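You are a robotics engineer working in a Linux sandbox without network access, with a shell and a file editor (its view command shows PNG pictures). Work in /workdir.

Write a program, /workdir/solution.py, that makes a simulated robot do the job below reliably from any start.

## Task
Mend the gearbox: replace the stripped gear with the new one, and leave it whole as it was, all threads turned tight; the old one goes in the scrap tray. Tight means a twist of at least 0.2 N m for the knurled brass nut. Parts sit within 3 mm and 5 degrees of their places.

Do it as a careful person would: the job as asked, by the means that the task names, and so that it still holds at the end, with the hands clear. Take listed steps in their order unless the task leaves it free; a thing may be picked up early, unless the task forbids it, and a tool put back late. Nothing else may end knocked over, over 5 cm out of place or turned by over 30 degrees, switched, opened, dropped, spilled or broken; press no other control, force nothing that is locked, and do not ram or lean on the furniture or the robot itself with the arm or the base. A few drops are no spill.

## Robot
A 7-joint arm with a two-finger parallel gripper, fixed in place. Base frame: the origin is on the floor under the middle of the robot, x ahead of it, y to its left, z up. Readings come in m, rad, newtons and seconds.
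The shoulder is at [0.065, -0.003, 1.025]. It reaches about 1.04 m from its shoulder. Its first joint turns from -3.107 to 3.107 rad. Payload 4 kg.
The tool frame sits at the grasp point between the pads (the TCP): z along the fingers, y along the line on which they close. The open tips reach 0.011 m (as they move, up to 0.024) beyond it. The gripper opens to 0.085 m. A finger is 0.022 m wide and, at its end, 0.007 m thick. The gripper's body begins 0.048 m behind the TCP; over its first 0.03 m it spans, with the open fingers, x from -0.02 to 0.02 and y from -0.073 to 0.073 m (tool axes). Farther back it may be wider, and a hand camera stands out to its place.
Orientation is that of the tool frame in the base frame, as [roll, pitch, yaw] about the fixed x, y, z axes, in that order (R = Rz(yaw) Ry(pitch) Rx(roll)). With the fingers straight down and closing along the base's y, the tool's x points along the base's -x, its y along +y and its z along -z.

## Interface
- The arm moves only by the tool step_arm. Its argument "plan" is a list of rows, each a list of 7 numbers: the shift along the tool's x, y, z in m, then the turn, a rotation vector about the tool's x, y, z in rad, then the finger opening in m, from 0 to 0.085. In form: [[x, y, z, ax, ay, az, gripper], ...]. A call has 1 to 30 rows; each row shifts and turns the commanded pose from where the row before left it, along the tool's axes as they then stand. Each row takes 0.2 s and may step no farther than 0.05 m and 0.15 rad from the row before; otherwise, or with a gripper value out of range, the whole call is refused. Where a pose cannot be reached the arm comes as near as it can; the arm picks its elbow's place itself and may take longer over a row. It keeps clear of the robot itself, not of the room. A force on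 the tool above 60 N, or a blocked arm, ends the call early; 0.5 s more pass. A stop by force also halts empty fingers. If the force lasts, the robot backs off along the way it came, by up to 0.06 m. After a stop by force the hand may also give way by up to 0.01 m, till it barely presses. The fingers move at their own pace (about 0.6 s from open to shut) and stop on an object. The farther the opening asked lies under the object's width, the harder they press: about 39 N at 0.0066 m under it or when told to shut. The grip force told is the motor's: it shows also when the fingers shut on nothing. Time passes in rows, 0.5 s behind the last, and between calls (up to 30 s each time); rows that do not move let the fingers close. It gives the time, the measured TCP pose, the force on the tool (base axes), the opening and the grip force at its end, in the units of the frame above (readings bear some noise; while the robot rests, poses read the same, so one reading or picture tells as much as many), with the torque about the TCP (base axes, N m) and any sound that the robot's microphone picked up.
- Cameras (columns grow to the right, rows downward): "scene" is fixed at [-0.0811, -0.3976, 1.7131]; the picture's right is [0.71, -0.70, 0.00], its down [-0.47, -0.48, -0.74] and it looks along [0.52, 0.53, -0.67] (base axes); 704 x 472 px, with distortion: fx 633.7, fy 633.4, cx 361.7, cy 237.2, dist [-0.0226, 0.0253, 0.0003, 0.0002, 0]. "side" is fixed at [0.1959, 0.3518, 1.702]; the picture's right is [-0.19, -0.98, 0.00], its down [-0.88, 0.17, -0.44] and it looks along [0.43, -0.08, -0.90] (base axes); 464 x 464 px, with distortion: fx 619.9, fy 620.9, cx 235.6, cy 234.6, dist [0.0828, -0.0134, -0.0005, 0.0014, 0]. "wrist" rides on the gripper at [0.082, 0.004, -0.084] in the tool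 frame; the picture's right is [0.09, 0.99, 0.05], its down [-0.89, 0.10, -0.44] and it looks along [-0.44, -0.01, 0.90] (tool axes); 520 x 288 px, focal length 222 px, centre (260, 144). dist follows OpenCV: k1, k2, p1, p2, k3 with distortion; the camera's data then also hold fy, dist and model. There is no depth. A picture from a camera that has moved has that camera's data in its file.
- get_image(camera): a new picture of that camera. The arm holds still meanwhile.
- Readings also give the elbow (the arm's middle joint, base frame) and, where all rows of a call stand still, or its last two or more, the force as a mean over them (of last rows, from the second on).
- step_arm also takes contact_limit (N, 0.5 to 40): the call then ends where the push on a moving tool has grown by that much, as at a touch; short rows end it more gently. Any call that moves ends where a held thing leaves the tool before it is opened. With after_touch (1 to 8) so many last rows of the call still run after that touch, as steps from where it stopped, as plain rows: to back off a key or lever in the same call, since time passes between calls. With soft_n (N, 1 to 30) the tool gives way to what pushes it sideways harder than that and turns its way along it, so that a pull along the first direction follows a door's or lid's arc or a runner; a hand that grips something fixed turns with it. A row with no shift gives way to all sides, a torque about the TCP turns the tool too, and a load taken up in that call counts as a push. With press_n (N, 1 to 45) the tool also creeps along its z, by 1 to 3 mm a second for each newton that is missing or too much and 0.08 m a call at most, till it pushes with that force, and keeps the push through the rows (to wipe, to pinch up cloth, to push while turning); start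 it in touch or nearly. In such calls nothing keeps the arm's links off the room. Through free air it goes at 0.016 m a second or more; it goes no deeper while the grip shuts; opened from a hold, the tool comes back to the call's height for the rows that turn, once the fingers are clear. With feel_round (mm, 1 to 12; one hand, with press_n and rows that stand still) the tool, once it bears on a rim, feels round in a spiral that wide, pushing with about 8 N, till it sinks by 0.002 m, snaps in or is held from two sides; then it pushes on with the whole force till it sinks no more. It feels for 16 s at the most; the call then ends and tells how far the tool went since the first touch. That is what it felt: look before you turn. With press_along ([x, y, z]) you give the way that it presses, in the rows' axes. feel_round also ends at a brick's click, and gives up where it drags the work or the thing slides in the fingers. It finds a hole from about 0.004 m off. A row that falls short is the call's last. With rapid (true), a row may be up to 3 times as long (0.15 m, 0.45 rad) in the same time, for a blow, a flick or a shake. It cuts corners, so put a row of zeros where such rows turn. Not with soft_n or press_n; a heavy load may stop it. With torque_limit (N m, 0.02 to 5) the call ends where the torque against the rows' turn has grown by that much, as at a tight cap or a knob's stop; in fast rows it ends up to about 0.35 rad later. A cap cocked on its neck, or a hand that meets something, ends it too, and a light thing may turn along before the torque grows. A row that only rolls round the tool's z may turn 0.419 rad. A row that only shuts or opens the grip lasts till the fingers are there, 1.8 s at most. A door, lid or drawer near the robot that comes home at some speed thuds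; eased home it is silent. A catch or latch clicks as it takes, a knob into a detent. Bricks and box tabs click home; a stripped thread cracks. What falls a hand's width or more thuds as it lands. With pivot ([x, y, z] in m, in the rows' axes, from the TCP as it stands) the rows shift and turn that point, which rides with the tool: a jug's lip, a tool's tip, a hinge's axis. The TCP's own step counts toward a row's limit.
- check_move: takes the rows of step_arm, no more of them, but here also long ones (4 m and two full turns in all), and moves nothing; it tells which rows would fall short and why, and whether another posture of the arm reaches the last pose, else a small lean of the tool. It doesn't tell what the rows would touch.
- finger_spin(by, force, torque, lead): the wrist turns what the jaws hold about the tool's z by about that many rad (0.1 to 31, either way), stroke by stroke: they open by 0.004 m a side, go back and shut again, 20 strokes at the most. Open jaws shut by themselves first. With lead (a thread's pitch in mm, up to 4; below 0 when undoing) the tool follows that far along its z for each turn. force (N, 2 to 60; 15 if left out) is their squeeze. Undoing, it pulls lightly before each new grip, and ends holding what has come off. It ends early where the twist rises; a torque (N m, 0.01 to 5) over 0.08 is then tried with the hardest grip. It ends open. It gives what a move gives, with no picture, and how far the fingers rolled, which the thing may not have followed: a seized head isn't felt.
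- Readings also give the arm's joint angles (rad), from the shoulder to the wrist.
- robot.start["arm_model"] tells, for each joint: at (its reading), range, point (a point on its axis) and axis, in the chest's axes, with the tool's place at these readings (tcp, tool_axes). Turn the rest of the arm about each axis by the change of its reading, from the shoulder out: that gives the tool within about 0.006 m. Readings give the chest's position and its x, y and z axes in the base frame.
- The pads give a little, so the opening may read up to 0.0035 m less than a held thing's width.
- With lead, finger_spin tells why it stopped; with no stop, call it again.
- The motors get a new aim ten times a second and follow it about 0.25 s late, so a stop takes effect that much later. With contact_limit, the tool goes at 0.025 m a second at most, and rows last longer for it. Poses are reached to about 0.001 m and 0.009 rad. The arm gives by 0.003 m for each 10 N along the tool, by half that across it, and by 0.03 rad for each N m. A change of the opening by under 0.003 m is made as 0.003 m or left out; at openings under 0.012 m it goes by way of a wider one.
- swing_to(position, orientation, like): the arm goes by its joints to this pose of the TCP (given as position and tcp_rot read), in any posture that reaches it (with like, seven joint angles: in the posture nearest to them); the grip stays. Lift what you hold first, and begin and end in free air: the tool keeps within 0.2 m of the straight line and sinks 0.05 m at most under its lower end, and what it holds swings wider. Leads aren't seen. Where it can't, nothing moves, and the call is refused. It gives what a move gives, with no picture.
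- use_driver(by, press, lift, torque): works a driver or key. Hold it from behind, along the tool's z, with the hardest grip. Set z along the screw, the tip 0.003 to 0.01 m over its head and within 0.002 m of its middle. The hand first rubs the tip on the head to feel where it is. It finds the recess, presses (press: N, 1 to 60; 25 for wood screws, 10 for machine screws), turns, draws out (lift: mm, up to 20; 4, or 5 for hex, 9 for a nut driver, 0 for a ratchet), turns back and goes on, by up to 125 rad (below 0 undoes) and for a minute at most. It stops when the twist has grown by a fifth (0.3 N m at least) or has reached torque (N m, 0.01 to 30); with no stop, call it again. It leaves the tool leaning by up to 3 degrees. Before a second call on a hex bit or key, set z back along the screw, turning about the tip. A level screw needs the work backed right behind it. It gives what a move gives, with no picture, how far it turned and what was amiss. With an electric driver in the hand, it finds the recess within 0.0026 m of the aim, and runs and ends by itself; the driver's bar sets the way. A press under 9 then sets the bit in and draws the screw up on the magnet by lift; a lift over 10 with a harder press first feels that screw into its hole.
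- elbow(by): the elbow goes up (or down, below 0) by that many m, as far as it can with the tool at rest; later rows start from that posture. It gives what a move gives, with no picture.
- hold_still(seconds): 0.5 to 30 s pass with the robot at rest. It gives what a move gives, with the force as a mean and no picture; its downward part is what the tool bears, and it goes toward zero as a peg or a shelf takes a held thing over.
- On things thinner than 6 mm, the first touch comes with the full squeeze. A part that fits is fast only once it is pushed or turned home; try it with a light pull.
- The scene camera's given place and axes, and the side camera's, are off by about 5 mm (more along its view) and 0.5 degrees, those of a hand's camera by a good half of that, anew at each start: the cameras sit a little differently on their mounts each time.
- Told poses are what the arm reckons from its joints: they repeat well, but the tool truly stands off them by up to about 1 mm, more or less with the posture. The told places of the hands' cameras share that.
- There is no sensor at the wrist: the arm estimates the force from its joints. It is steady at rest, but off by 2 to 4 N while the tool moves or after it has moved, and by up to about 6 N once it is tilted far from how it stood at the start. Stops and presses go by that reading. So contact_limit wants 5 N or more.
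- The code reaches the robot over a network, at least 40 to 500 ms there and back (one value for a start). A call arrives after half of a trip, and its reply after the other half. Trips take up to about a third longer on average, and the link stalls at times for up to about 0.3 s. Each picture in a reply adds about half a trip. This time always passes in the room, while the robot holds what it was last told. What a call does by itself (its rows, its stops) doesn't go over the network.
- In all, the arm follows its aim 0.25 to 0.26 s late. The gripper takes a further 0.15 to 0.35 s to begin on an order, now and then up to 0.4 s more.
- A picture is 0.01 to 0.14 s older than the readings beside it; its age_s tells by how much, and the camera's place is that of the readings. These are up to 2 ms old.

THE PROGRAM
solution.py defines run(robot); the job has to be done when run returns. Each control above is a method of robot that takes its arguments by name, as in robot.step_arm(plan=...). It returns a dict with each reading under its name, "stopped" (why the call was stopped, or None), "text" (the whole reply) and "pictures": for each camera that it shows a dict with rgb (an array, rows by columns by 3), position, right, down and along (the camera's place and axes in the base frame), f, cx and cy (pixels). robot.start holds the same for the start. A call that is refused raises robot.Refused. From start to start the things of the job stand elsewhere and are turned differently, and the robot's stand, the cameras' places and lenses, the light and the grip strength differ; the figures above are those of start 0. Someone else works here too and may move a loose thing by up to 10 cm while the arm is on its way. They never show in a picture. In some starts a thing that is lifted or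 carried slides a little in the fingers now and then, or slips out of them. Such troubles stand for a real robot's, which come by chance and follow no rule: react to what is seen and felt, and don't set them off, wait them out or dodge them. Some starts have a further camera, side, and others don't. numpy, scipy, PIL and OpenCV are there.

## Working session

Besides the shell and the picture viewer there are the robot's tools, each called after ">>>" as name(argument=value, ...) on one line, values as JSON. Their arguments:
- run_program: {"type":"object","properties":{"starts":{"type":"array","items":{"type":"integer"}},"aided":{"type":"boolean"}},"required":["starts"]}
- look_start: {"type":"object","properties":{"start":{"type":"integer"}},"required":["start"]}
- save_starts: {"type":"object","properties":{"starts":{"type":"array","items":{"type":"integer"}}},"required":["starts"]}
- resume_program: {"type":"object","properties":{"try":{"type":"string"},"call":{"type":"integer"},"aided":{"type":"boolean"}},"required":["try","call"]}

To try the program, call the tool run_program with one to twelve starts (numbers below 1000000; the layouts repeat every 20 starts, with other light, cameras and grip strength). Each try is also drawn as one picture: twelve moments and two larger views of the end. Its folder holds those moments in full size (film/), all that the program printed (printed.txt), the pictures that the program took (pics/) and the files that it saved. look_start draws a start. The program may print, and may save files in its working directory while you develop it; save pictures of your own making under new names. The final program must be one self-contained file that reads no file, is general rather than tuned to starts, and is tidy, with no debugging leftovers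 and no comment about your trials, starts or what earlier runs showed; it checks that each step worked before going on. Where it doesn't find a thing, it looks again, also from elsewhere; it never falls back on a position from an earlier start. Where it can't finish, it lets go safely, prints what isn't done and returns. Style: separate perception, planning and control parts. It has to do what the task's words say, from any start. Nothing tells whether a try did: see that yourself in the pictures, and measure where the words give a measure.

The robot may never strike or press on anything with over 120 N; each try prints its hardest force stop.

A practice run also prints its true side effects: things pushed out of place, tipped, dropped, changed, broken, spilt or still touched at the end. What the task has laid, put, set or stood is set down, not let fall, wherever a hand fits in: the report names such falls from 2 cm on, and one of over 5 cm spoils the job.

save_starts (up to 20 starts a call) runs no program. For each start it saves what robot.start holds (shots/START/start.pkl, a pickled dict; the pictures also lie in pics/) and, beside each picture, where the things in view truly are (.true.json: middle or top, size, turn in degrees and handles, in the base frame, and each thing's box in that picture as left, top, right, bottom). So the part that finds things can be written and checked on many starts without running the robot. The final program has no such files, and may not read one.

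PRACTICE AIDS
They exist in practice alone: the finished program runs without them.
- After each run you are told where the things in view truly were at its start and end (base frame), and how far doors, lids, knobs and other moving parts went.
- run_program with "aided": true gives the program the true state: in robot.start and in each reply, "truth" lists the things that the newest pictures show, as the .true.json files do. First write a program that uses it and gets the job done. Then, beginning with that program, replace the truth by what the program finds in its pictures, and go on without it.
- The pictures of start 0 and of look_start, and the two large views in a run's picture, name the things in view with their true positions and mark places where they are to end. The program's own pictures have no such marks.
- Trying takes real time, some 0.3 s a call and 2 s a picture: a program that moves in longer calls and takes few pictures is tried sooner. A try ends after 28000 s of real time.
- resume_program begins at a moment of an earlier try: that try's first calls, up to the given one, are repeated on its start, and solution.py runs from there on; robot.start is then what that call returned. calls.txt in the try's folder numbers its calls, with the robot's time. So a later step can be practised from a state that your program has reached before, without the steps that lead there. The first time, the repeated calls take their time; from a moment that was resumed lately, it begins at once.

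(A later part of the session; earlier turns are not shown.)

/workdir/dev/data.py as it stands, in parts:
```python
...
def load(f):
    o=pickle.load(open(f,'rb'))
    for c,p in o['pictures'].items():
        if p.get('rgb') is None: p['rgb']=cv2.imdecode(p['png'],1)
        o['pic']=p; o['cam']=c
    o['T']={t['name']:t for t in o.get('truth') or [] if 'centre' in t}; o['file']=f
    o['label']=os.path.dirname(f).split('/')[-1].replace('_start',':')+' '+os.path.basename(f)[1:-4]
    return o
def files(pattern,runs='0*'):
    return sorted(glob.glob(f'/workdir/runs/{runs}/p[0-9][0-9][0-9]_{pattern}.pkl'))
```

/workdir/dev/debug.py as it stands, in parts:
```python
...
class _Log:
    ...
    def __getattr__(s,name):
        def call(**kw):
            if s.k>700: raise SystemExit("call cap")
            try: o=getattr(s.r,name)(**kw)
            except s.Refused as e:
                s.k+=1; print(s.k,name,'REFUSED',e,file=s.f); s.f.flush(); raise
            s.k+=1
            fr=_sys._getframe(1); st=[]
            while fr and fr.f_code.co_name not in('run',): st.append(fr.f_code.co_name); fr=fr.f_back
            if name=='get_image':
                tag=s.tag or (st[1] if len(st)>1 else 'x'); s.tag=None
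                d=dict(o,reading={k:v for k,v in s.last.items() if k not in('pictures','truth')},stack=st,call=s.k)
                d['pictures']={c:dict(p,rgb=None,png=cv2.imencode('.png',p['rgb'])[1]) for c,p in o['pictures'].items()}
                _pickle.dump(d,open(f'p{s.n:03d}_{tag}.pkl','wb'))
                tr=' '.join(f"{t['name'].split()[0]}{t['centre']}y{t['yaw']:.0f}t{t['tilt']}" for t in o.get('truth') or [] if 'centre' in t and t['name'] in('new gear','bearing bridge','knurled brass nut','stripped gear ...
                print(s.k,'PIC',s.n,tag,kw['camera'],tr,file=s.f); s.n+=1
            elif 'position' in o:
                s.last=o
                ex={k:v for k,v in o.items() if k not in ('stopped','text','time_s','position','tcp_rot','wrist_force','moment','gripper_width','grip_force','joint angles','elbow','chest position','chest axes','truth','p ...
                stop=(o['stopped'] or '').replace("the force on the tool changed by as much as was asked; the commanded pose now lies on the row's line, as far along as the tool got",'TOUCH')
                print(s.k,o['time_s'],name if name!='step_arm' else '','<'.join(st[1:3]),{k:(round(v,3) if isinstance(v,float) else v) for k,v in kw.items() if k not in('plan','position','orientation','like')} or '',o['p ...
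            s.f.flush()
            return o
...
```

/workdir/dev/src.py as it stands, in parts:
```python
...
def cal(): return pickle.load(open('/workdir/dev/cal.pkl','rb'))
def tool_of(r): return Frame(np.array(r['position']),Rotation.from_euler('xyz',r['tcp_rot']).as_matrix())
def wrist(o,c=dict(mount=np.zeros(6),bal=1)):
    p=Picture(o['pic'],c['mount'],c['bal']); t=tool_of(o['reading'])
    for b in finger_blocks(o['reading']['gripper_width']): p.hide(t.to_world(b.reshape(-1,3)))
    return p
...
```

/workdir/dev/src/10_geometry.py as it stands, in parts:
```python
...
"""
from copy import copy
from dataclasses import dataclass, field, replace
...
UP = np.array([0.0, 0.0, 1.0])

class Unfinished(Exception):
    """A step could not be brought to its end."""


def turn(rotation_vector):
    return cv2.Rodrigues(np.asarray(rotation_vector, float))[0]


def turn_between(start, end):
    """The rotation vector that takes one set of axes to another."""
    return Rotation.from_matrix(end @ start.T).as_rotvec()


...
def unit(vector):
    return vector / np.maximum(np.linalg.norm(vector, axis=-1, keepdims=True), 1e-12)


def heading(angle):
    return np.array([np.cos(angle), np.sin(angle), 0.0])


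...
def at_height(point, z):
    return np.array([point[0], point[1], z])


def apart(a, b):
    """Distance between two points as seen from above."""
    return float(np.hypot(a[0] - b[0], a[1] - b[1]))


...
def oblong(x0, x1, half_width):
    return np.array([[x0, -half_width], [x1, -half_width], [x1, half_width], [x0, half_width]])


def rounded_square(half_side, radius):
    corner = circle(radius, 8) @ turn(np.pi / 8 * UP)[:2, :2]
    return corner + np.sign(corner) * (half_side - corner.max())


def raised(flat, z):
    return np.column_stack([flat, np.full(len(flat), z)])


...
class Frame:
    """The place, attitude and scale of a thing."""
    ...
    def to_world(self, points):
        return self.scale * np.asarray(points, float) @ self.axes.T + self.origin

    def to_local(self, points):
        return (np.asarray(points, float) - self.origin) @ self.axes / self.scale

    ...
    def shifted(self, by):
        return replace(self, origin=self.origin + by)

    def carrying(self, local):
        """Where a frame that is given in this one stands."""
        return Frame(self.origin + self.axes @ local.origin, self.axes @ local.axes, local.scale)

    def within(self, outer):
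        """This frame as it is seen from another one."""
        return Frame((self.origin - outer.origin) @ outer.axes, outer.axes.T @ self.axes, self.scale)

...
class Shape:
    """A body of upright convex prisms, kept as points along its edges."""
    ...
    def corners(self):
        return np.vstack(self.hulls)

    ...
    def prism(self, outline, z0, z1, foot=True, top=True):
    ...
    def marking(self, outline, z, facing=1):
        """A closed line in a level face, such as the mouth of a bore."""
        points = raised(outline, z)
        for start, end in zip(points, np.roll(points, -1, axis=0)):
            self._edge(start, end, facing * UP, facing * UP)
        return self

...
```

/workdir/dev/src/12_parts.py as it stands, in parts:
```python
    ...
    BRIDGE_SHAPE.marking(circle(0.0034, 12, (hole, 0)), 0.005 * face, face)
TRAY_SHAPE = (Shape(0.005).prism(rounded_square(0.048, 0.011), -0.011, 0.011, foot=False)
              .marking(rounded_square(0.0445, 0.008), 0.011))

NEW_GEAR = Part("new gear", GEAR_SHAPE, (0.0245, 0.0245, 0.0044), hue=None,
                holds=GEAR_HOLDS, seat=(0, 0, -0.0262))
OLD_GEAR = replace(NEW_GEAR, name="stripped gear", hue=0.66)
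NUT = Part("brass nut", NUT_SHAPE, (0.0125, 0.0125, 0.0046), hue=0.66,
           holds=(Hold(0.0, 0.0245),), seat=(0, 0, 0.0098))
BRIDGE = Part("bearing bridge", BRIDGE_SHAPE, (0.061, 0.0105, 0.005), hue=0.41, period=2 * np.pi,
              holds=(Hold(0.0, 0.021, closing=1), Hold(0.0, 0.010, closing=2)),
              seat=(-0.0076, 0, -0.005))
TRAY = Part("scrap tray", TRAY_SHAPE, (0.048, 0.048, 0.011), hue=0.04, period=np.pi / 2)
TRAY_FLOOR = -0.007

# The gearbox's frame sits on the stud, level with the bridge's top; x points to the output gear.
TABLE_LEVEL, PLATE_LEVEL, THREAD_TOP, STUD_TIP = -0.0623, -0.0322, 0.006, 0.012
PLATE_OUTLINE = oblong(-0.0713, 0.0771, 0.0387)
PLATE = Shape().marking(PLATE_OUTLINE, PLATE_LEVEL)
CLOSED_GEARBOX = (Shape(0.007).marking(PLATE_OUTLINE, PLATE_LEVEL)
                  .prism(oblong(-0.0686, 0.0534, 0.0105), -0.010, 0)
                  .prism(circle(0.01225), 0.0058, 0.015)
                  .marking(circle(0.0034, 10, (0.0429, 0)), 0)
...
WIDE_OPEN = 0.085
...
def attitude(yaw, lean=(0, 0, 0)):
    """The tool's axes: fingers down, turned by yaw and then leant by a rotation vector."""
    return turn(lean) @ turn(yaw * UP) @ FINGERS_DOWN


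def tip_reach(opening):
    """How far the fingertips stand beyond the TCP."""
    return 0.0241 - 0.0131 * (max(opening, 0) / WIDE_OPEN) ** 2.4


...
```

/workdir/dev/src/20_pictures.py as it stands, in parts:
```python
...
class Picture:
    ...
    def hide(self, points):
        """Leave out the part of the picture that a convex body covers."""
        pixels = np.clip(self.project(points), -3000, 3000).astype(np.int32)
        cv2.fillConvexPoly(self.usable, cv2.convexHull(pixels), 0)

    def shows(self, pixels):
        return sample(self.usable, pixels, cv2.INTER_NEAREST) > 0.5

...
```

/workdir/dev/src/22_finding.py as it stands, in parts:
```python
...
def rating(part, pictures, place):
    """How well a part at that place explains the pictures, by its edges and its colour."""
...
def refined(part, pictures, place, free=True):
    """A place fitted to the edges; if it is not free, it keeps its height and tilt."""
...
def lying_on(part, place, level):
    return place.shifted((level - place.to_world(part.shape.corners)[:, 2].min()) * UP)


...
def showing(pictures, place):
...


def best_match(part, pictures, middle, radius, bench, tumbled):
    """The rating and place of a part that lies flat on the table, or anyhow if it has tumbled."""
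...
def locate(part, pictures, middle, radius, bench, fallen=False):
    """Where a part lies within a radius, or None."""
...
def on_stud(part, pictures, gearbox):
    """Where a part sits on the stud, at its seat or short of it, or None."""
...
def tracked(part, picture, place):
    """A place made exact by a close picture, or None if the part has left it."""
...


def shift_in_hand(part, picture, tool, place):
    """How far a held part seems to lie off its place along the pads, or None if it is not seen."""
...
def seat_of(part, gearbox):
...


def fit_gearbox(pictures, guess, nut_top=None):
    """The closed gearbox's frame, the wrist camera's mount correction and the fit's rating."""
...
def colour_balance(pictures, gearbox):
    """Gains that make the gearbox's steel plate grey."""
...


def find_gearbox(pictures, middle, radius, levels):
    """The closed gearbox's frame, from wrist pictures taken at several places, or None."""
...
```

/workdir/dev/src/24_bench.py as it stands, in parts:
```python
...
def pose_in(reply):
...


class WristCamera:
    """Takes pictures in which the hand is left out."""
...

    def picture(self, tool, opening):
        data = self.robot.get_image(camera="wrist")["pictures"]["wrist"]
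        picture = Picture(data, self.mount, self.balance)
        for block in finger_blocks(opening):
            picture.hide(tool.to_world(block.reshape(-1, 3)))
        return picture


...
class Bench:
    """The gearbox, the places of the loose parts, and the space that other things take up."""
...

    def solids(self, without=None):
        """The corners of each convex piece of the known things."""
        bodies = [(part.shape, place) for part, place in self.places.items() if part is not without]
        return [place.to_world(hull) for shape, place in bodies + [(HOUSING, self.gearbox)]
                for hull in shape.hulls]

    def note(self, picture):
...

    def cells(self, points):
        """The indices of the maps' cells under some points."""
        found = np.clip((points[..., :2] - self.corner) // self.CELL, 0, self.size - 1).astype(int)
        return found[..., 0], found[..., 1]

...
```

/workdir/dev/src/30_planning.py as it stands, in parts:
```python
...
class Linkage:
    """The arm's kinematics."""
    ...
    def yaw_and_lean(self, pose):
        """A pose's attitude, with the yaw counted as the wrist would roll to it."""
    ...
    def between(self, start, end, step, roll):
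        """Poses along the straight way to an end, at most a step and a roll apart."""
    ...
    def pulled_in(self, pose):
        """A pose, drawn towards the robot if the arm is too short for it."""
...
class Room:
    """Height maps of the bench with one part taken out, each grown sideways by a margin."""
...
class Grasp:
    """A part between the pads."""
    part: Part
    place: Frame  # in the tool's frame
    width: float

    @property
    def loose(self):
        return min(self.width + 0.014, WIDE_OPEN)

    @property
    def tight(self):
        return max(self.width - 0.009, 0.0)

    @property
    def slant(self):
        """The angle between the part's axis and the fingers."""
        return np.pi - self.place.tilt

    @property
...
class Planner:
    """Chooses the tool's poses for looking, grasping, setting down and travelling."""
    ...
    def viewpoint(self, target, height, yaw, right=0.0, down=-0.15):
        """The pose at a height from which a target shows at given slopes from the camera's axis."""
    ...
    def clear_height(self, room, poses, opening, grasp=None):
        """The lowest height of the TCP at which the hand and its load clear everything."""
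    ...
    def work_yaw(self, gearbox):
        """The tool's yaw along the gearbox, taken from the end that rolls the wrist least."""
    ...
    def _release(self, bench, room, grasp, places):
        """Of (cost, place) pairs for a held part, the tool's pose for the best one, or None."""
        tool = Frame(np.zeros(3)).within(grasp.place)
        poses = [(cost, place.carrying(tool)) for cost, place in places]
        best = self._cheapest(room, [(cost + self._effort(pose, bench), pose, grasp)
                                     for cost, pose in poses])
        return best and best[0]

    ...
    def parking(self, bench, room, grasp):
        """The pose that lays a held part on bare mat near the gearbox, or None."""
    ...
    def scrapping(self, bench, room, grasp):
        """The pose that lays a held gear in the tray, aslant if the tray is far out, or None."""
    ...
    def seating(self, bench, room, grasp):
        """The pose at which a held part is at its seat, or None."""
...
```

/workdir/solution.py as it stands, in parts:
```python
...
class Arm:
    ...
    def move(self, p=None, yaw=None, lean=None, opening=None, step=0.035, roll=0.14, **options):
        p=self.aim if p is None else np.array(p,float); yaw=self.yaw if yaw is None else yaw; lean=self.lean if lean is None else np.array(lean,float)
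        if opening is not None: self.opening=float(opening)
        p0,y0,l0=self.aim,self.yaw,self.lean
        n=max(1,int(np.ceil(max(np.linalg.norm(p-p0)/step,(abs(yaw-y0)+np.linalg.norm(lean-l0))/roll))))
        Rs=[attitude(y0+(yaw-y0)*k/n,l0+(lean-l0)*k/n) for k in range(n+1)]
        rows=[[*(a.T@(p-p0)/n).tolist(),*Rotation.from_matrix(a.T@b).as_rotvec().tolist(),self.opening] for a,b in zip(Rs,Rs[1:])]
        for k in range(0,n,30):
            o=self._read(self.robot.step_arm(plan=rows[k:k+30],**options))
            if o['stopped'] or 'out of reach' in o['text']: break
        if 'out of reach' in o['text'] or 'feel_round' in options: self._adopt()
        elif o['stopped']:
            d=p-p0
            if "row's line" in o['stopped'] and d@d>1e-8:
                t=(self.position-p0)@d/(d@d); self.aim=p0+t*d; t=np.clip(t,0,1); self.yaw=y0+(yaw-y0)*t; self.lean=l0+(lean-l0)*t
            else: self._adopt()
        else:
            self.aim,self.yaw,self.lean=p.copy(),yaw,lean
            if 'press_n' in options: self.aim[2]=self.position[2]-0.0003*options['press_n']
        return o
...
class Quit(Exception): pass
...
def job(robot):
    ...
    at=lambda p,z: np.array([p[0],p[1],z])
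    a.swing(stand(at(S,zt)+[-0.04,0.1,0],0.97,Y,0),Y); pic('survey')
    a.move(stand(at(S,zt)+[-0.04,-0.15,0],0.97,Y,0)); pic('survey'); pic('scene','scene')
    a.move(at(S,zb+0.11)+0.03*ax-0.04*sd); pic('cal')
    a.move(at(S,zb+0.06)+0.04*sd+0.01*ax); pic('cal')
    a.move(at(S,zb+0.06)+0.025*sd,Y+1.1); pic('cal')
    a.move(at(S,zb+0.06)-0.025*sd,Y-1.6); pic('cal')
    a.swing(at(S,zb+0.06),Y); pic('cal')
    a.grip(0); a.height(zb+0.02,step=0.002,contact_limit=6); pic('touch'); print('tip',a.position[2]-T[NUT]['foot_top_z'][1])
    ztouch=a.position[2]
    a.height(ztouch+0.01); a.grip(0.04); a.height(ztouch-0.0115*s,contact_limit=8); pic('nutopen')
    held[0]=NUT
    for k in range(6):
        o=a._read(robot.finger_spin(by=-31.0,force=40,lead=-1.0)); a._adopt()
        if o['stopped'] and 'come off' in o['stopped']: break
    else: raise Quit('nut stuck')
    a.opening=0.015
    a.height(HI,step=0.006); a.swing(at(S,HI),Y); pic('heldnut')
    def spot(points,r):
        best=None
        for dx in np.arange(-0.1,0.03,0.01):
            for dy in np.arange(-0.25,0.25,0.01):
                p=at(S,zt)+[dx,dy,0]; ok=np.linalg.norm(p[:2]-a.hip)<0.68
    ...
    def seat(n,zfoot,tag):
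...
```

```bash
cd /workdir/dev && python3 - <<'EOF'
s=open('src/12_parts.py').read()
a=s.index("TRAY_SHAPE = "); b=s.index("NEW_GEAR = Part")
s=s[:a]+'''TRAY_FLOOR = -0.007
TRAY_SHAPE = (Shape(0.005).marking(rounded_square(0.048, 0.011), 0.011)
              .marking(rounded_square(0.0445, 0.008), 0.011)
              .prism(oblong(-0.046, 0.046, 0.046), -0.011, TRAY_FLOOR, foot=False, top=False))
for quarter in range(4):
    TRAY_SHAPE.prism(oblong(0.044, 0.048, 0.046) @ turn(quarter * np.pi / 2 * UP)[:2, :2],
                     -0.011, 0.011, foot=False, top=False)

'''+s[b:].replace("TRAY_FLOOR = -0.007\n","")
open('src/12_parts.py','w').write(s)
s=open('src/24_bench.py').read()
s=s.replace('''    def picture(self, tool, opening):
''','''    def tool_in(self, picture):
        """The tool's pose when a picture was taken."""
        return picture.told.carrying(self.on_tool.inverse)

    def picture(self, opening):
''').replace("picture.hide(tool.to_world(","picture.hide(self.tool_in(picture).to_world(")
s=s.replace('''    def cells(self''','''    def note_obstacle(self, part, place):
        """Remember that a part met something on its way down to the bench."""
        x, y, z = np.moveaxis(place.to_local(self.voxels), -1, 0)
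        self.votes[0][(np.abs(x) < part.half[0]) & (np.abs(y) < 0.02) & (z < 0)] = 1000

    def cells(self''')
open('src/24_bench.py','w').write(s)
s=open('src/10_geometry.py').read()
s=s.replace('''    @property
    def yaw(self):''','''    @property
    def inverse(self):
        return Frame(np.zeros(3)).within(self)

    @property
    def yaw(self):''').replace('''    def carrying(self''','''    def raised_to(self, z):
        return replace(self, origin=at_height(self.origin, max(z, self.origin[2])))

    def carrying(self''').replace('''class Unfinished(Exception):
    """A step could not be brought to its end."""


''','')
open('src/10_geometry.py','w').write(s)
s=open('src/30_planning.py').read()
s=s.replace('''        tool = Frame(np.zeros(3)).within(grasp.place)
        poses = [(cost, place.carrying(tool)) for''','''        poses = [(cost, place.carrying(grasp.place.inverse)) for''')
open('src/30_planning.py','w').write(s)
EOF
cat > src/40_control.py <<'EOF'
# ======================================================================================
# Control: moving the arm and the fingers
# ======================================================================================

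TOUCH = 6  # N
TIGHTENING_TWIST = 0.35  # N m, well over the 0.2 that is asked for, as the reading is coarse
THREAD_PITCH = 1.0  # mm


class Mishap(Exception):
    """Something went wrong that another attempt may put right."""


class Unfinished(Exception):
    """A step can't be brought to its end."""


class Arm:
    """Keeps the commanded pose, the measured one and what the fingers hold."""

    def __init__(self, robot, linkage):
        self.robot, self.linkage = robot, linkage
        self.opening = WIDE_OPEN
        self.grasp = None
        self._read(robot.start)
        self.aim = self.pose

    def _read(self, reply):
        self.pose, self.width = pose_in(reply), reply["gripper_width"]
        self.joints = np.array(reply["joint angles"])
        self.stop = reply["stopped"] or ("out of reach" if "out of reach" in reply["text"] else "")

    def _call(self, control, **arguments):
        try:
            self._read(control(**arguments))
        except self.robot.Refused as refusal:
            raise Mishap(f"a move was refused: {refusal}") from refusal
        self.aim = self.pose

    @property
    def holding(self):
        return (self.grasp is not None and "left the tool" not in self.stop
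                and -0.006 < self.width - self.grasp.width < 0.004)

    def _check_grasp(self):
        if self.grasp is not None and not self.holding:
            raise Mishap(f"the {self.grasp.part.name} is not between the pads")

    def _row(self, start, end):
        step = end.within(start)
        return [*step.origin.tolist(), *turn_between(np.eye(3), step.axes).tolist(), float(self.opening)]

    def move(self, goal, step=0.035, **options):
        """Go straight to a pose. Returns False if a touch ended the move before that."""
        way = [self.aim] + self.linkage.between(self.aim, goal, step, roll=0.14)
        for first in range(0, len(way) - 1, 30):
            leg = way[first:first + 31]
            self._call(self.robot.step_arm, plan=[self._row(*pair) for pair in zip(leg, leg[1:])],
                       **options)
            if not self.stop:
                self.aim = leg[-1]
            elif "row's line" in self.stop:
                line = unit(goal.origin - way[0].origin)
                self.aim = goal.shifted(line * (line @ (self.pose.origin - goal.origin)))
            self._check_grasp()
            if self.stop and "contact_limit" not in options:
                raise Mishap(f"a move was cut short: {self.stop}")
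            if self.stop:
                return False
        return True

    def feel_to(self, goal, force=TOUCH):
        return self.move(goal, step=0.003, contact_limit=force)

    def swing(self, goal):
        """Go to a pose by the joints, into the posture with the elbow up."""
        posture = self.linkage.posture(goal)
        if posture is None:
            self.move(goal)
            return
        self._call(self.robot.swing_to, position=goal.origin.tolist(), like=posture.tolist(),
                   orientation=Rotation.from_matrix(goal.axes).as_euler("xyz").tolist())
        self._check_grasp()
        if self.stop:
            raise Mishap(f"a swing was cut short: {self.stop}")
        self.aim = goal

    def cross(self, goal):
        """Go to a pose through free air, and end in the usual posture."""
        waypoints = self.linkage.between(self.aim, goal, step=1.0, roll=0.9)
        if len(waypoints) > 1:
            for waypoint in waypoints:
                self.swing(self.linkage.pulled_in(waypoint))
            return
        self.move(goal)
        posture = self.linkage.posture(goal)
        if posture is not None and (np.abs(posture - self.joints).max() > 0.15
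                                    or np.linalg.norm(self.pose.origin - goal.origin) > 0.001
                                    or np.linalg.norm(turn_between(self.pose.axes, goal.axes)) > 0.012):
            self.swing(goal)

    def set_fingers(self, opening):
        self.opening = opening
        self.move(self.aim)

    def close_on(self, grasp):
        self.grasp = grasp
        self.set_fingers(grasp.tight)

    def let_go(self):
        grasp, self.grasp = self.grasp, None
        self.set_fingers(grasp.loose)

    def feel_round(self):
        """Press the held part down and search sideways until it sinks."""
        self._call(self.robot.step_arm, plan=[self._row(self.aim, self.aim)] * 10,
                   press_n=8, feel_round=3)
        self._check_grasp()

    def start_thread(self):
        """Turn the held nut under a light push. Returns whether it then resists a light pull."""
        self.move(replace(self.aim, axes=turn(-1.3 * UP) @ self.aim.axes), press_n=5)
        self.aim = start = replace(self.aim, origin=at_height(self.aim.origin, self.pose.origin[2]))
        caught = not self.move(start.shifted(0.0065 * UP), step=0.001, contact_limit=12)
        self.move(start.shifted(0.001 * UP), step=0.002)
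        return caught

    def unscrew(self, grasp):
        """Spin a nut off its thread, and keep hold of it."""
        for _ in range(6):
            self._call(self.robot.finger_spin, by=-31.0, force=40, lead=-THREAD_PITCH)
            if self.stop:
                break
        if "come off" not in self.stop:
            self.opening = grasp.loose
            raise Mishap(f"the nut did not come off in the fingers: {self.stop}")
        self.close_on(grasp)

    def tighten(self):
        """Spin the held nut down, and let go of it. Returns whether the full twist was reached."""
        self.opening, self.grasp = self.grasp.loose, None
        for _ in range(6):
            self._call(self.robot.finger_spin, by=31.0, force=20, lead=THREAD_PITCH,
                       torque=TIGHTENING_TWIST)
            if self.stop:
                break
        return "rose to the torque" in self.stop


EOF
cat > src/50_job.py <<'EOF'
# ======================================================================================
# The job
# ======================================================================================

ATTEMPTS = 8
HOVER = 0.025
# Where the gearbox is pictured from to calibrate the camera: along, across, above, and the turn.
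CALIBRATION_VIEWS = ((0.03, -0.04, 0.11, 0), (0, 0.025, 0.06, 0.85), (0, -0.025, 0.06, -1.7),
                     (0, 0, 0.06, 0))
SURVEY_POINTS = ((-0.12, 0.04), (-0.15, -0.12), (0.06, -0.15), (0.28, -0.12), (0.28, 0.04), (0.1, 0.04))


class Mender:
    """Looks, plans and moves in turn, and checks what came of each step."""

    def __init__(self, robot):
        self.linkage = Linkage(robot.start)
        self.arm = Arm(robot, self.linkage)
        self.camera = WristCamera(robot)
        self.planner = Planner(self.linkage, self.camera.on_tool)
        self.overview_height = self.linkage.shoulder[2] + 0.04
        self.bench = None
        self.fallen = set()  # parts that may lie any way up
        self.nut_tight = False

    # ---- looking ----

    def picture(self):
        picture = self.camera.picture(self.arm.width)
        if self.arm.grasp is not None:
            held = self.camera.tool_in(picture).carrying(self.arm.grasp.place)
            picture.hide(held.to_world(1.2 * self.arm.grasp.part.shape.corners))
        return picture

    def sweep_for_gearbox(self):
        """Pass the camera over the bench until the gearbox shows."""
        shoulder = self.linkage.shoulder
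        levels = shoulder[2] + np.arange(-0.4, -0.1, 0.012)
        azimuths = np.arange(0.9, -1.3, -0.18)
        for radius, order in ((0.52, 1), (0.61, -1), (0.42, 1)):
            pictures = []
            for azimuth in azimuths[::order]:
                station = at_height(shoulder + radius * heading(azimuth), self.overview_height)
                self.arm.swing(Frame(station, attitude(azimuth - np.pi / 2)))
                pictures = pictures[-2:] + [self.picture()]
                gearbox = find_gearbox(pictures, station, 0.3, levels) if len(pictures) == 3 else None
                if gearbox is not None:
                    return gearbox
        raise Unfinished("the gearbox is nowhere to be seen")

    def measure_gearbox(self):
        """Find the gearbox, and calibrate the camera on it by close pictures and a touch."""
        arm, rough = self.arm, self.sweep_for_gearbox()
        yaw = self.planner.work_yaw(rough)
        over = Frame(rough.origin, turn(yaw * UP))
        stations = [self.linkage.pulled_in(Frame(over.to_world(offset), attitude(yaw + roll)))
                    for *offset, roll in CALIBRATION_VIEWS]
        arm.swing(self.linkage.pulled_in(stations[0].raised_to(self.overview_height)))
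        pictures = []
        for station in stations:
            arm.cross(station)
            pictures.append(self.picture())
        rough = find_gearbox(pictures, rough.origin, 0.12,
                             rough.origin[2] + np.arange(-0.03, 0.03, 0.005)) or rough

        above = Frame(rough.origin + 0.055 * UP, attitude(yaw))
        arm.opening = 0.0
        arm.move(above, step=0.002)
        if arm.move(above.shifted(-0.03 * UP), step=0.002, contact_limit=TOUCH):
            raise Unfinished("there is no nut where the pictures show it")
        nut_top = arm.pose.origin[2] - tip_reach(0)
        arm.move(above)

        gearbox, self.camera.mount, score = fit_gearbox(pictures, rough, nut_top)
        if score < FOUND:
            raise Unfinished("the gearbox can't be made out from close by")
        self.camera.balance = colour_balance(pictures, gearbox)
        self.bench = Bench(gearbox)

    def survey(self, spread=1.0):
        """Pictures of the bench round the gearbox, from high above."""
        yaw = self.planner.work_yaw(self.bench.gearbox)
        ground = Frame(at_height(self.bench.gearbox.origin, self.bench.table), turn(yaw * UP), spread)
        self.rise(self.overview_height)
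        if self.arm.grasp is None:
            self.arm.opening = WIDE_OPEN
        pictures = []
        for point in ground.to_world(raised(SURVEY_POINTS, 0)):
            self.arm.cross(self.planner.viewpoint(point, self.overview_height, yaw))
            pictures.append(self.picture())
        return pictures

    def look_at(self, point, distance):
        """Pictures of a point from different sides, as near as the room allows."""
        bench, grasp = self.bench, self.arm.grasp
        room = Room(bench, grasp and grasp.part)
        yaw = self.planner.work_yaw(bench.gearbox)
        pictures = []
        for right, down in ((-0.15, -0.3), (0.4, -0.25 if grasp else -0.05)):
            pose = self.planner.viewpoint(point, point[2] + distance, yaw, right, down)
            while (pose.origin[2] < self.overview_height
                   and pose.origin[2] < self.planner.clear_height(room, [pose], WIDE_OPEN, grasp)):
                pose = self.planner.viewpoint(point, pose.origin[2] + 0.015, yaw, right, down)
            self.travel(pose, WIDE_OPEN)
            pictures.append(self.picture())
        return pictures

    def take_stock(self):
        """Map the bench, and make sure that the new gear and the tray are there."""
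        bench, pictures = self.bench, self.survey()
        for part in (TRAY, NEW_GEAR):
            place = locate(part, pictures, bench.gearbox.origin, 0.45, bench)
            if place is not None:
                bench.places[part] = place
        for picture in pictures:
            bench.note(picture)
        for part in (TRAY, NEW_GEAR):
            if part not in bench.places:
                self.find(part)

    def find(self, part):
        """See from close by where a part is now, searching ever wider if it has gone."""
        bench = self.bench
        misses = 0 if part in bench.places else 3
        for _ in range(ATTEMPTS):
            if misses < 3:
                middle, radius = bench.places[part].origin, (0.13, 0.2, 0.2)[misses]
                pictures = self.look_at(middle, (0.08, 0.19, 0.13)[misses] + 0.04 * (part is TRAY))
            elif misses < 5:
                middle, radius = bench.gearbox.origin, 0.5
                pictures = self.survey(spread=(0.85, 1.5)[misses - 3])
            else:
                break
            place = on_stud(part, pictures, bench.gearbox) if bench.may_be_on_stud(part) else None
            place = place or locate(part, pictures, middle, radius, bench, part in self.fallen)
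            if place is None:
                misses += 1
                continue
            bench.update(part, place, pictures)
            if misses < 3 and apart(place.origin, middle) < 0.04:
                return place
            misses = 0
        raise Unfinished(f"the {part.name} is nowhere to be seen")

    def shift_of_load(self):
        """How far along the pads the held part lies from where it should, or None if it is not seen."""
        picture, grasp = self.camera.picture(self.arm.width), self.arm.grasp
        tool = self.camera.tool_in(picture)
        return shift_in_hand(grasp.part, picture, tool, tool.carrying(grasp.place))

    # ---- moving things ----

    def rise(self, height):
        if height > self.arm.aim.origin[2] + 0.001:
            self.arm.move(self.linkage.pulled_in(self.arm.aim.raised_to(height)), step=0.025)

    def travel(self, goal, opening=None):
        """Go up, across and down to a pose; empty fingers take the given opening on the way."""
        arm = self.arm
        room = Room(self.bench, arm.grasp and arm.grasp.part)
        opening = arm.opening if arm.grasp else opening
        way = self.linkage.between(arm.aim, goal, step=0.015, roll=0.15)
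        height = min(max(self.planner.clear_height(room, way, width, arm.grasp)
                         for width in (arm.width, opening)), self.overview_height)
        self.rise(height)
        if opening != arm.opening:
            arm.set_fingers(opening)
        arm.cross(self.linkage.pulled_in(goal.raised_to(height)))
        if height > goal.origin[2]:
            clear = min(self.planner.clear_height(room, [goal], arm.width, arm.grasp), height)
            arm.move(self.linkage.pulled_in(goal.raised_to(clear)), step=0.02)
            if clear > goal.origin[2] and not arm.feel_to(goal):
                raise Mishap("the hand met something on its way down")

    def take(self, part):
        """Grip a part and lift it free."""
        arm, bench = self.arm, self.bench
        plan = self.planner.grasp(bench, Room(bench, part), part)
        if plan is None:
            raise Mishap(f"the hand can't get at the {part.name}")
        pose, grasp = plan
        self.travel(pose.shifted(HOVER * UP), grasp.loose)
        mounted = bench.is_on_stud(part)
        if not mounted:
            place = tracked(part, self.picture(), bench.places[part])
            if place is None:
                raise Mishap(f"the {part.name} has been moved")
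            bench.places[part], pose = place, place.carrying(grasp.place.inverse)
        arm.feel_to(pose)
        if arm.pose.origin[2] > pose.origin[2] + 0.003:
            raise Mishap(f"the fingers can't get down round the {part.name}")

        # Closing pads centre the part between them.
        offset = arm.pose.to_local(bench.places[part].origin) * [1, 0, 1]
        grasp = replace(grasp, place=replace(grasp.place, origin=offset))
        if part is NUT and mounted and bench.rise_over_seat(NUT) < THREAD_TOP + 0.002:
            self.nut_tight = False
            arm.unscrew(grasp)
        else:
            arm.close_on(grasp)
            arm.grasp = replace(grasp, place=grasp.place.shifted([self.shift_of_load() or 0, 0, 0]))
        lift = bench.entry_height(part) - bench.rise_over_seat(part) if mounted else 0.005
        if not arm.feel_to(arm.aim.shifted((lift + 0.003) * UP), force=25):
            arm.let_go()
            raise Mishap(f"the {part.name} is stuck")

    def release(self):
        """Open the fingers and lift them off the part."""
        arm = self.arm
        self.bench.places[arm.grasp.part] = arm.pose.carrying(arm.grasp.place)
        arm.let_go()
        arm.move(arm.aim.shifted(HOVER * UP), step=0.008)

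    def lower_to(self, pose):
        """Lower the held part until it bears. Returns whether that was about where it should."""
        self.arm.move(pose.shifted(-0.008 * UP), step=0.002, contact_limit=TOUCH)
        return self.arm.pose.origin[2] < pose.origin[2] + 0.008

    def park(self):
        """Lay the held part on the mat, as upright as the grasp allows."""
        arm, bench, grasp = self.arm, self.bench, self.arm.grasp
        for _ in range(3):
            pose = self.planner.parking(bench, Room(bench, grasp.part), grasp)
            if pose is None:
                break
            self.travel(pose.shifted(0.016 * UP))
            if self.lower_to(pose):
                self.release()
                return
            bench.note_obstacle(grasp.part, arm.pose.carrying(grasp.place))
        raise Unfinished(f"there is no room to lay down the {grasp.part.name}")

    def scrap(self):
        """Lay the held gear in the tray."""
        bench, grasp = self.bench, self.arm.grasp
        for _ in range(4):
            self.find(TRAY)
            pose = self.planner.scrapping(bench, Room(bench, grasp.part), grasp)
            if pose is None:
                break
            self.travel(pose.shifted(0.03 * UP))
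            if tracked(TRAY, self.picture(), bench.places[TRAY]) and self.lower_to(pose):
                self.release()
                return
        raise Mishap("the gear can't be laid in the tray")

    def thread_on(self, rest=0.0):
        """Lower the held part over the stud, to a height above its seat."""
        arm, bench, part = self.arm, self.bench, self.arm.grasp.part
        if arm.grasp.slant > 0.06:
            raise Mishap(f"the {part.name} has to be gripped anew, squarely")
        pose = self.planner.seating(bench, Room(bench, part), arm.grasp)
        if pose is None:
            raise Mishap(f"the {part.name} can't be fitted as it is held")
        self.travel(pose.shifted((bench.entry_height(part) + 0.012) * UP))
        shift = self.shift_of_load()
        if shift is None or abs(shift) > 0.0012:
            raise Mishap(f"the {part.name} has slid in the fingers")
        arm.feel_to(pose.shifted((rest - 0.004) * UP))
        for searches in range(4):
            if arm.pose.origin[2] < pose.origin[2] + rest + 0.0025:
                return
            if searches < 3:
                arm.feel_round()
        raise Mishap(f"the {part.name} doesn't go down over the stud")

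    def fit(self):
        self.thread_on()
        self.release()

    def screw_on(self):
        arm, bench = self.arm, self.bench
        self.thread_on(rest=THREAD_TOP)
        if not (arm.start_thread() or arm.start_thread()):
            raise Mishap("the nut's thread doesn't catch")
        bench.places[NUT] = seat_of(NUT, bench.gearbox)
        self.nut_tight = arm.tighten()
        arm.move(arm.aim.shifted(HOVER * UP), step=0.008)

    def free_hand(self):
        """After a mishap: lay down what is still held, or note where it was lost."""
        arm = self.arm
        for _ in range(3):
            if arm.holding:
                with suppress(Mishap):
                    self.park()
        if arm.holding:
            raise Unfinished(f"the {arm.grasp.part.name} can't be laid down")
        if arm.grasp is not None:
            part, held = arm.grasp.part, arm.pose.carrying(arm.grasp.place)
            self.fallen.add(part)
            self.release()
            ground = Room(self.bench, part).known[0][self.bench.cells(held.origin)]
            self.bench.places[part] = lying_on(part, held, ground)

    def bring(self, part, deliver, arrived, look_first=True):
        """Take a part and deliver it, until it is seen to have arrived."""
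        for attempt in range(ATTEMPTS + 1):
            if attempt or look_first:
                self.find(part)
                if arrived(part):
                    return
            if attempt < ATTEMPTS:
                try:
                    self.take(part)
                    deliver()
                except Mishap as mishap:
                    print(f"Trying again: {mishap}.")
                    self.free_hand()
        raise Unfinished(f"the {part.name} didn't get there in {ATTEMPTS} attempts")

    def withdraw(self):
        """Set down whatever is still held, and take the hand clear."""
        arm = self.arm
        with suppress(Mishap, Unfinished):
            self.free_hand()
        with suppress(Mishap):
            if arm.holding:
                arm.feel_to(replace(arm.aim, origin=at_height(arm.aim.origin, self.bench.table)))
                self.release()
        arm.grasp = None
        with suppress(Mishap):
            self.rise(self.overview_height)

    # ---- the steps ----

    def open_up(self):
        for part in (NUT, BRIDGE):
            self.bring(part, self.park, self.bench.is_aside, look_first=False)

    def scrap_old_gear(self):
        self.bring(OLD_GEAR, self.scrap, self.bench.is_in_tray,
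                   look_first=not self.bench.is_seated(OLD_GEAR))

    def fit_new_gear(self):
        self.bring(NEW_GEAR, self.fit, self.bench.is_seated)

    def fit_bridge(self):
        self.bring(BRIDGE, self.fit, self.bench.is_seated)

    def fit_nut(self):
        self.bring(NUT, self.screw_on, lambda nut: self.nut_tight and self.bench.is_seated(nut))


def run(robot):
    mender = Mender(robot)
    steps = [("find the gearbox", mender.measure_gearbox),
             ("find the new gear and the tray", mender.take_stock),
             ("take off the nut and the bridge", mender.open_up),
             ("put the stripped gear in the tray", mender.scrap_old_gear),
             ("fit the new gear", mender.fit_new_gear),
             ("put the bridge back", mender.fit_bridge),
             ("screw the nut tight", mender.fit_nut),
             ("see that the stripped gear is still in the tray", mender.scrap_old_gear)]
    try:
        while steps:
            steps[0][1]()
            steps.pop(0)
        print("Done: the gearbox is mended and the stripped gear lies in the tray.")
    except (Mishap, Unfinished) as trouble:
        print(f"Stopped, as {trouble}. Not done: {'; '.join(name for name, _ in steps)}.")
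    finally:
        mender.withdraw()
EOF
python3 - <<'EOF'
s=open('src/24_bench.py').read()
s=s.replace('''    def solids(self''','''    def rise_over_seat(self, part):
        return self.places[part].origin[2] - seat_of(part, self.gearbox).origin[2]

    def entry_height(self, part):
        """How far above its seat a part is when its foot meets the stud's tip."""
        return (STUD_TIP - part.seat[2] - part.shape.corners[:, 2].min()) * self.gearbox.scale

    def may_be_on_stud(self, part):
        return part is not TRAY and part in self.places and not self.is_aside(part)

    def is_on_stud(self, part):
        off = self.places[part].within(seat_of(part, self.gearbox))
        return np.hypot(*off.origin[:2]) < 0.004 and off.tilt < 0.5

    def is_seated(self, part):
        off = self.places[part].within(seat_of(part, self.gearbox))
        square = not part.period or max(off.tilt, abs(off.yaw)) < 0.05
        return self.is_on_stud(part) and square and abs(off.origin[2]) < 0.0035

    def is_aside(self, part):
        """Whether a part lies clear of the gearbox's works."""
        x, y, z = self.gearbox.to_local(self.places[part].to_world(part.shape.edges[:, 0])).T
        return not np.any((np.abs(x) < 0.08) & (np.abs(y) < 0.04) & (z > PLATE_LEVEL))

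    def is_in_tray(self, part):
        x, y, z = self.places[TRAY].to_local(self.places[part].origin)
        return max(abs(x), abs(y)) < 0.028 and z < 0.02

    def update(self, part, place, pictures):
        """Take in a part's new place, and whatever else the same pictures show to have changed."""
        self.places[part] = place
        if part is not TRAY and self.is_seated(part):
            self.places[part] = seat_of(part, self.gearbox)
        for other, known in self.places.items():
            views = showing(pictures, known)
            if (other is not part and len(views) > 1 and self.is_aside(other)
                    and rating(other, views, refined(other, views, known)) < LIKELY):
                score, moved = best_match(other, views, known.origin, 0.18, self, tumbled=False)
                self.places[other] = moved if score > CERTAIN else known
        for picture in pictures:
            self.note(picture)

    def solids(self''')
open('src/24_bench.py','w').write(s)
s=open('src/10_geometry.py').read()
s=s.replace("from copy import copy","from contextlib import suppress\nfrom copy import copy")
open('src/10_geometry.py','w').write(s)
EOF
cat > spy.py <<'EOF'


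def _d(f):
    if f is None: return None
    if isinstance(f,tuple): return tuple(_d(v) for v in f)
    if isinstance(f,Frame): return '[%.1f %.1f %.1f y%.0f t%.0f]'%(*(f.origin*1e3),np.degrees(f.yaw),np.degrees(f.tilt))
    if isinstance(f,Grasp): return 'G'+_d(f.place)
    if isinstance(f,(float,np.floating)): return round(float(f),4)
    if isinstance(f,np.ndarray): return np.round(f*1e3,1).tolist()
    return f
def _spy(owner,name):
    get,put=(owner.__getitem__,owner.__setitem__) if isinstance(owner,dict) else (lambda n:getattr(owner,n),lambda n,v:setattr(owner,n,v))
    f=get(name)
    def spy(*a,**k):
        t=_time.process_time(); r=f(*a,**k)
        LOG.note(name,*[v.name for v in a if isinstance(v,Part)],k or '',_d(r),'%.1fs'%(_time.process_time()-t)); return r
    put(name,spy)
for _n in('best_match','on_stud','tracked','shift_in_hand','find_gearbox'): _spy(globals(),_n)
for _n in('grasp','parking','scrapping','seating'): _spy(Planner,_n)
_spy(Arm,'start_thread')
_bring=Mender.bring
def _save(m,name):
    b=m.bench; _pickle.dump(dict(mount=m.camera.mount,bal=m.camera.balance,box=vars(b.gearbox),places={p.name:vars(f) for p,f in b.places.items()},votes=__import__('zlib').compress(b.votes.tobytes(),1),call=LOG.k),open(name,'wb'))
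def bring(self,part,*a,**k):
    LOG.note('=== BRING',part.name,a[0].__name__); _save(self,'state%03d.pkl'%LOG.k); _bring(self,part,*a,**k)
Mender.bring=bring
_print=print
def print(*a,**k):
    _print(*a,**k)
    if 'file' not in k: LOG.note('PRINT',*a)
EOF
cat > build.sh <<'EOF'
#!/bin/sh
# build.sh [dev [extra files]]
cd /workdir/dev
if [ "$1" = dev ]; then shift; cat src/*.py debug.py spy.py "$@" > ../solution.py; else cat src/*.py > ../solution.py; fi
python3 -c "exec(open('/workdir/solution.py').read())" && wc -l ../solution.py
EOF
chmod +x build.sh; sed -i "s/while fr and fr.f_code.co_name not in('run',): st.append(fr.f_code.co_name); fr=fr.f_back/while fr and fr.f_code.co_name not in('run',): st+=[fr.f_code.co_name]*(fr.f_code.co_name not in('picture','spy','move')); fr=fr.f_back/; s/(st\[1\] if len(st)>1 else 'x')/(st[0] if st else 'x')/; s/s.k>700/s.k>900/" debug.py; ./build.sh dev
cat > t_plan.py <<'EOF'
from src import *
for r in('012_start9','012_start6','012_start5','012_start7'):
    c=cal()[r]; st=pickle.load(open(f'../runs/{r}/start.pkl','rb')); rob=types.SimpleNamespace(start=st)
    m=Mender(rob); b=Bench(Frame(c['S'],turn(c['Y']*UP),c['s'])); ps=[wrist(load(f),c) for f in files('survey',r)+files('cal',r)]
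    for part in(TRAY,NEW_GEAR): b.places[part]=locate(part,ps[1:2],b.gearbox.origin,.45,b)
    t=time.time()
    for p in ps: b.note(p)
    print(r,'note %.2f'%((time.time()-t)/7)); o=load(files('cal',r)[4])['reading']; print(' IK',m.linkage.posture(tool_of(o)),np.array(o['joint angles']))
    def show(n,p): print('  ',n,'%.2fs'%(time.time()-t),None if p is None else ((p.origin-at_height(c['S'],b.table))*1e3).round(1),p and np.degrees(np.hstack(m.linkage.yaw_and_lean(p))).round())
    for part in(NUT,BRIDGE,OLD_GEAR,NEW_GEAR):
        t=time.time(); room=Room(b,part); pose,g=m.planner.grasp(b,room,part); show('grasp '+part.name,pose); t=time.time()
        p=(m.planner.scrapping if part is OLD_GEAR else m.planner.parking)(b,room,g); show('  put',p); b.places[part]=p.carrying(g.place)
    show('seat',m.planner.seating(b,room,g))
EOF
python3 t_plan.py
```

```text
1707 ../solution.py
012_start9 note 0.04
 IK [ 0.32  0.75  0.    1.36 -0.    1.04  1.16] [ 0.31  0.74 -0.03  1.36  0.02  1.04  1.14]
   grasp brass nut 0.05s [ 0.   0.  88.9] [-95.   0.  -0.   0.]
     put 0.06s [ -40.  -180.    26.3] [-95.   0.  -0.   0.]
   grasp bearing bridge 0.02s [ 0.7  7.6 76.8] [-95.   0.  -0.   0.]
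     put 0.05s [-120.    40.    24.2] [-95.   0.  -0.   0.]
   grasp stripped gear 0.08s [ 0.   0.  65.9] [-95.   0.  -0.   0.]
     put 0.09s [ 122.6 -245.    39.8] [-125.   -1.   -6.    0.]
   grasp new gear 0.08s [-68.7 -76.   34.1] [-155.    0.   -0.    0.]
     put 0.05s [-40.  140.   34.1] [-95.   0.  -0.   0.]
   seat 0.05s [-0.  -0.  65.9] [-95.   0.  -0.   0.]
012_start6 note 0.04
 IK [0.32 0.98 0.   0.9  0.   1.27 1.25] [ 0.41  0.98  0.22  0.9  -0.19  1.28  1.34]
   grasp brass nut 0.05s [-0.  -0.  87.9] [-90.   0.  -0.   0.]
     put 0.05s [-120.    -0.    26.2] [-90.   0.  -0.   0.]
   grasp bearing bridge 0.02s [-0.   7.5 76.1] [-90.   0.  -0.   0.]
     put 0.05s [-100.  -120.    24.3] [-90.   0.  -0.   0.]
   grasp stripped gear 0.07s [-0.  -0.  65.4] [-90.   0.  -0.   0.]
     put 0.02s [  29.  -200.3   38. ] [-30.   0.  -0.   0.]
   grasp new gear 0.08s [116.6 -70.9  35.5] [-45.  -7.  -7.   0.]
     put 0.04s [-100.    61.2   35.5] [-90. -10.  -0.   0.]
   seat 0.05s [-0.   1.2 66.9] [-90. -10.  -0.   0.]
012_start5 note 0.03
 IK [0.19 0.95 0.   0.94 0.   1.25 1.32] [ 0.26  0.95  0.16  0.95 -0.14  1.25  1.4 ]
   grasp brass nut 0.05s [-0.  -0.  86.3] [-93.   0.  -0.   0.]
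     put 0.05s [-100.   60.   26.] [-93.   0.  -0.   0.]
   grasp bearing bridge 0.02s [ 0.4  7.3 75. ] [-93.   0.  -0.   0.]
     put 0.05s [ -60.  -180.    24.3] [-93.   0.  -0.   0.]
   grasp stripped gear 0.07s [-0.  -0.  64.5] [-93.   0.  -0.   0.]
     put 0.01s [  58.1 -162.3   37.5] [-93.   0.  -0.   0.]
   grasp new gear 0.08s [-120.2  -84.5   33.8] [-93.   0.  -0.   0.]
     put 0.04s [-100.    -0.    33.8] [-93.   0.  -0.   0.]
   seat 0.05s [ 0.   0.  64.5] [-93.   0.  -0.   0.]
012_start7 note 0.03
 IK [ 0.58  0.79  0.    1.26 -0.    1.09  1.07] [ 0.56  0.79 -0.04  1.26  0.02  1.09  1.05]
   grasp brass nut 0.05s [ 0. -0. 88.] [-86.   0.  -0.   0.]
     put 0.05s [-100.   -60.    26.2] [-86.   0.  -0.   0.]
   grasp bearing bridge 0.02s [-0.5  7.5 76.2] [-86.   0.  -0.   0.]
     put 0.04s [-100.    60.    24.3] [-116.    0.   -0.    0.]
   grasp stripped gear 0.07s [ 0.  -0.  65.4] [-86.   0.  -0.   0.]
     put 0.02s [  33.9 -216.6   40. ] [-56.   1.  -6.   0.]
   grasp new gear 0.13s [ -77.9 -229.3   35.5] [-101.  -10.    2.    0.]
     put 0.05s [ -80.1 -138.8   35.5] [-86. -10.  -1.   0.]
   seat 0.05s [-0.1  1.2 67. ] [-86. -10.  -1.   0.]
```

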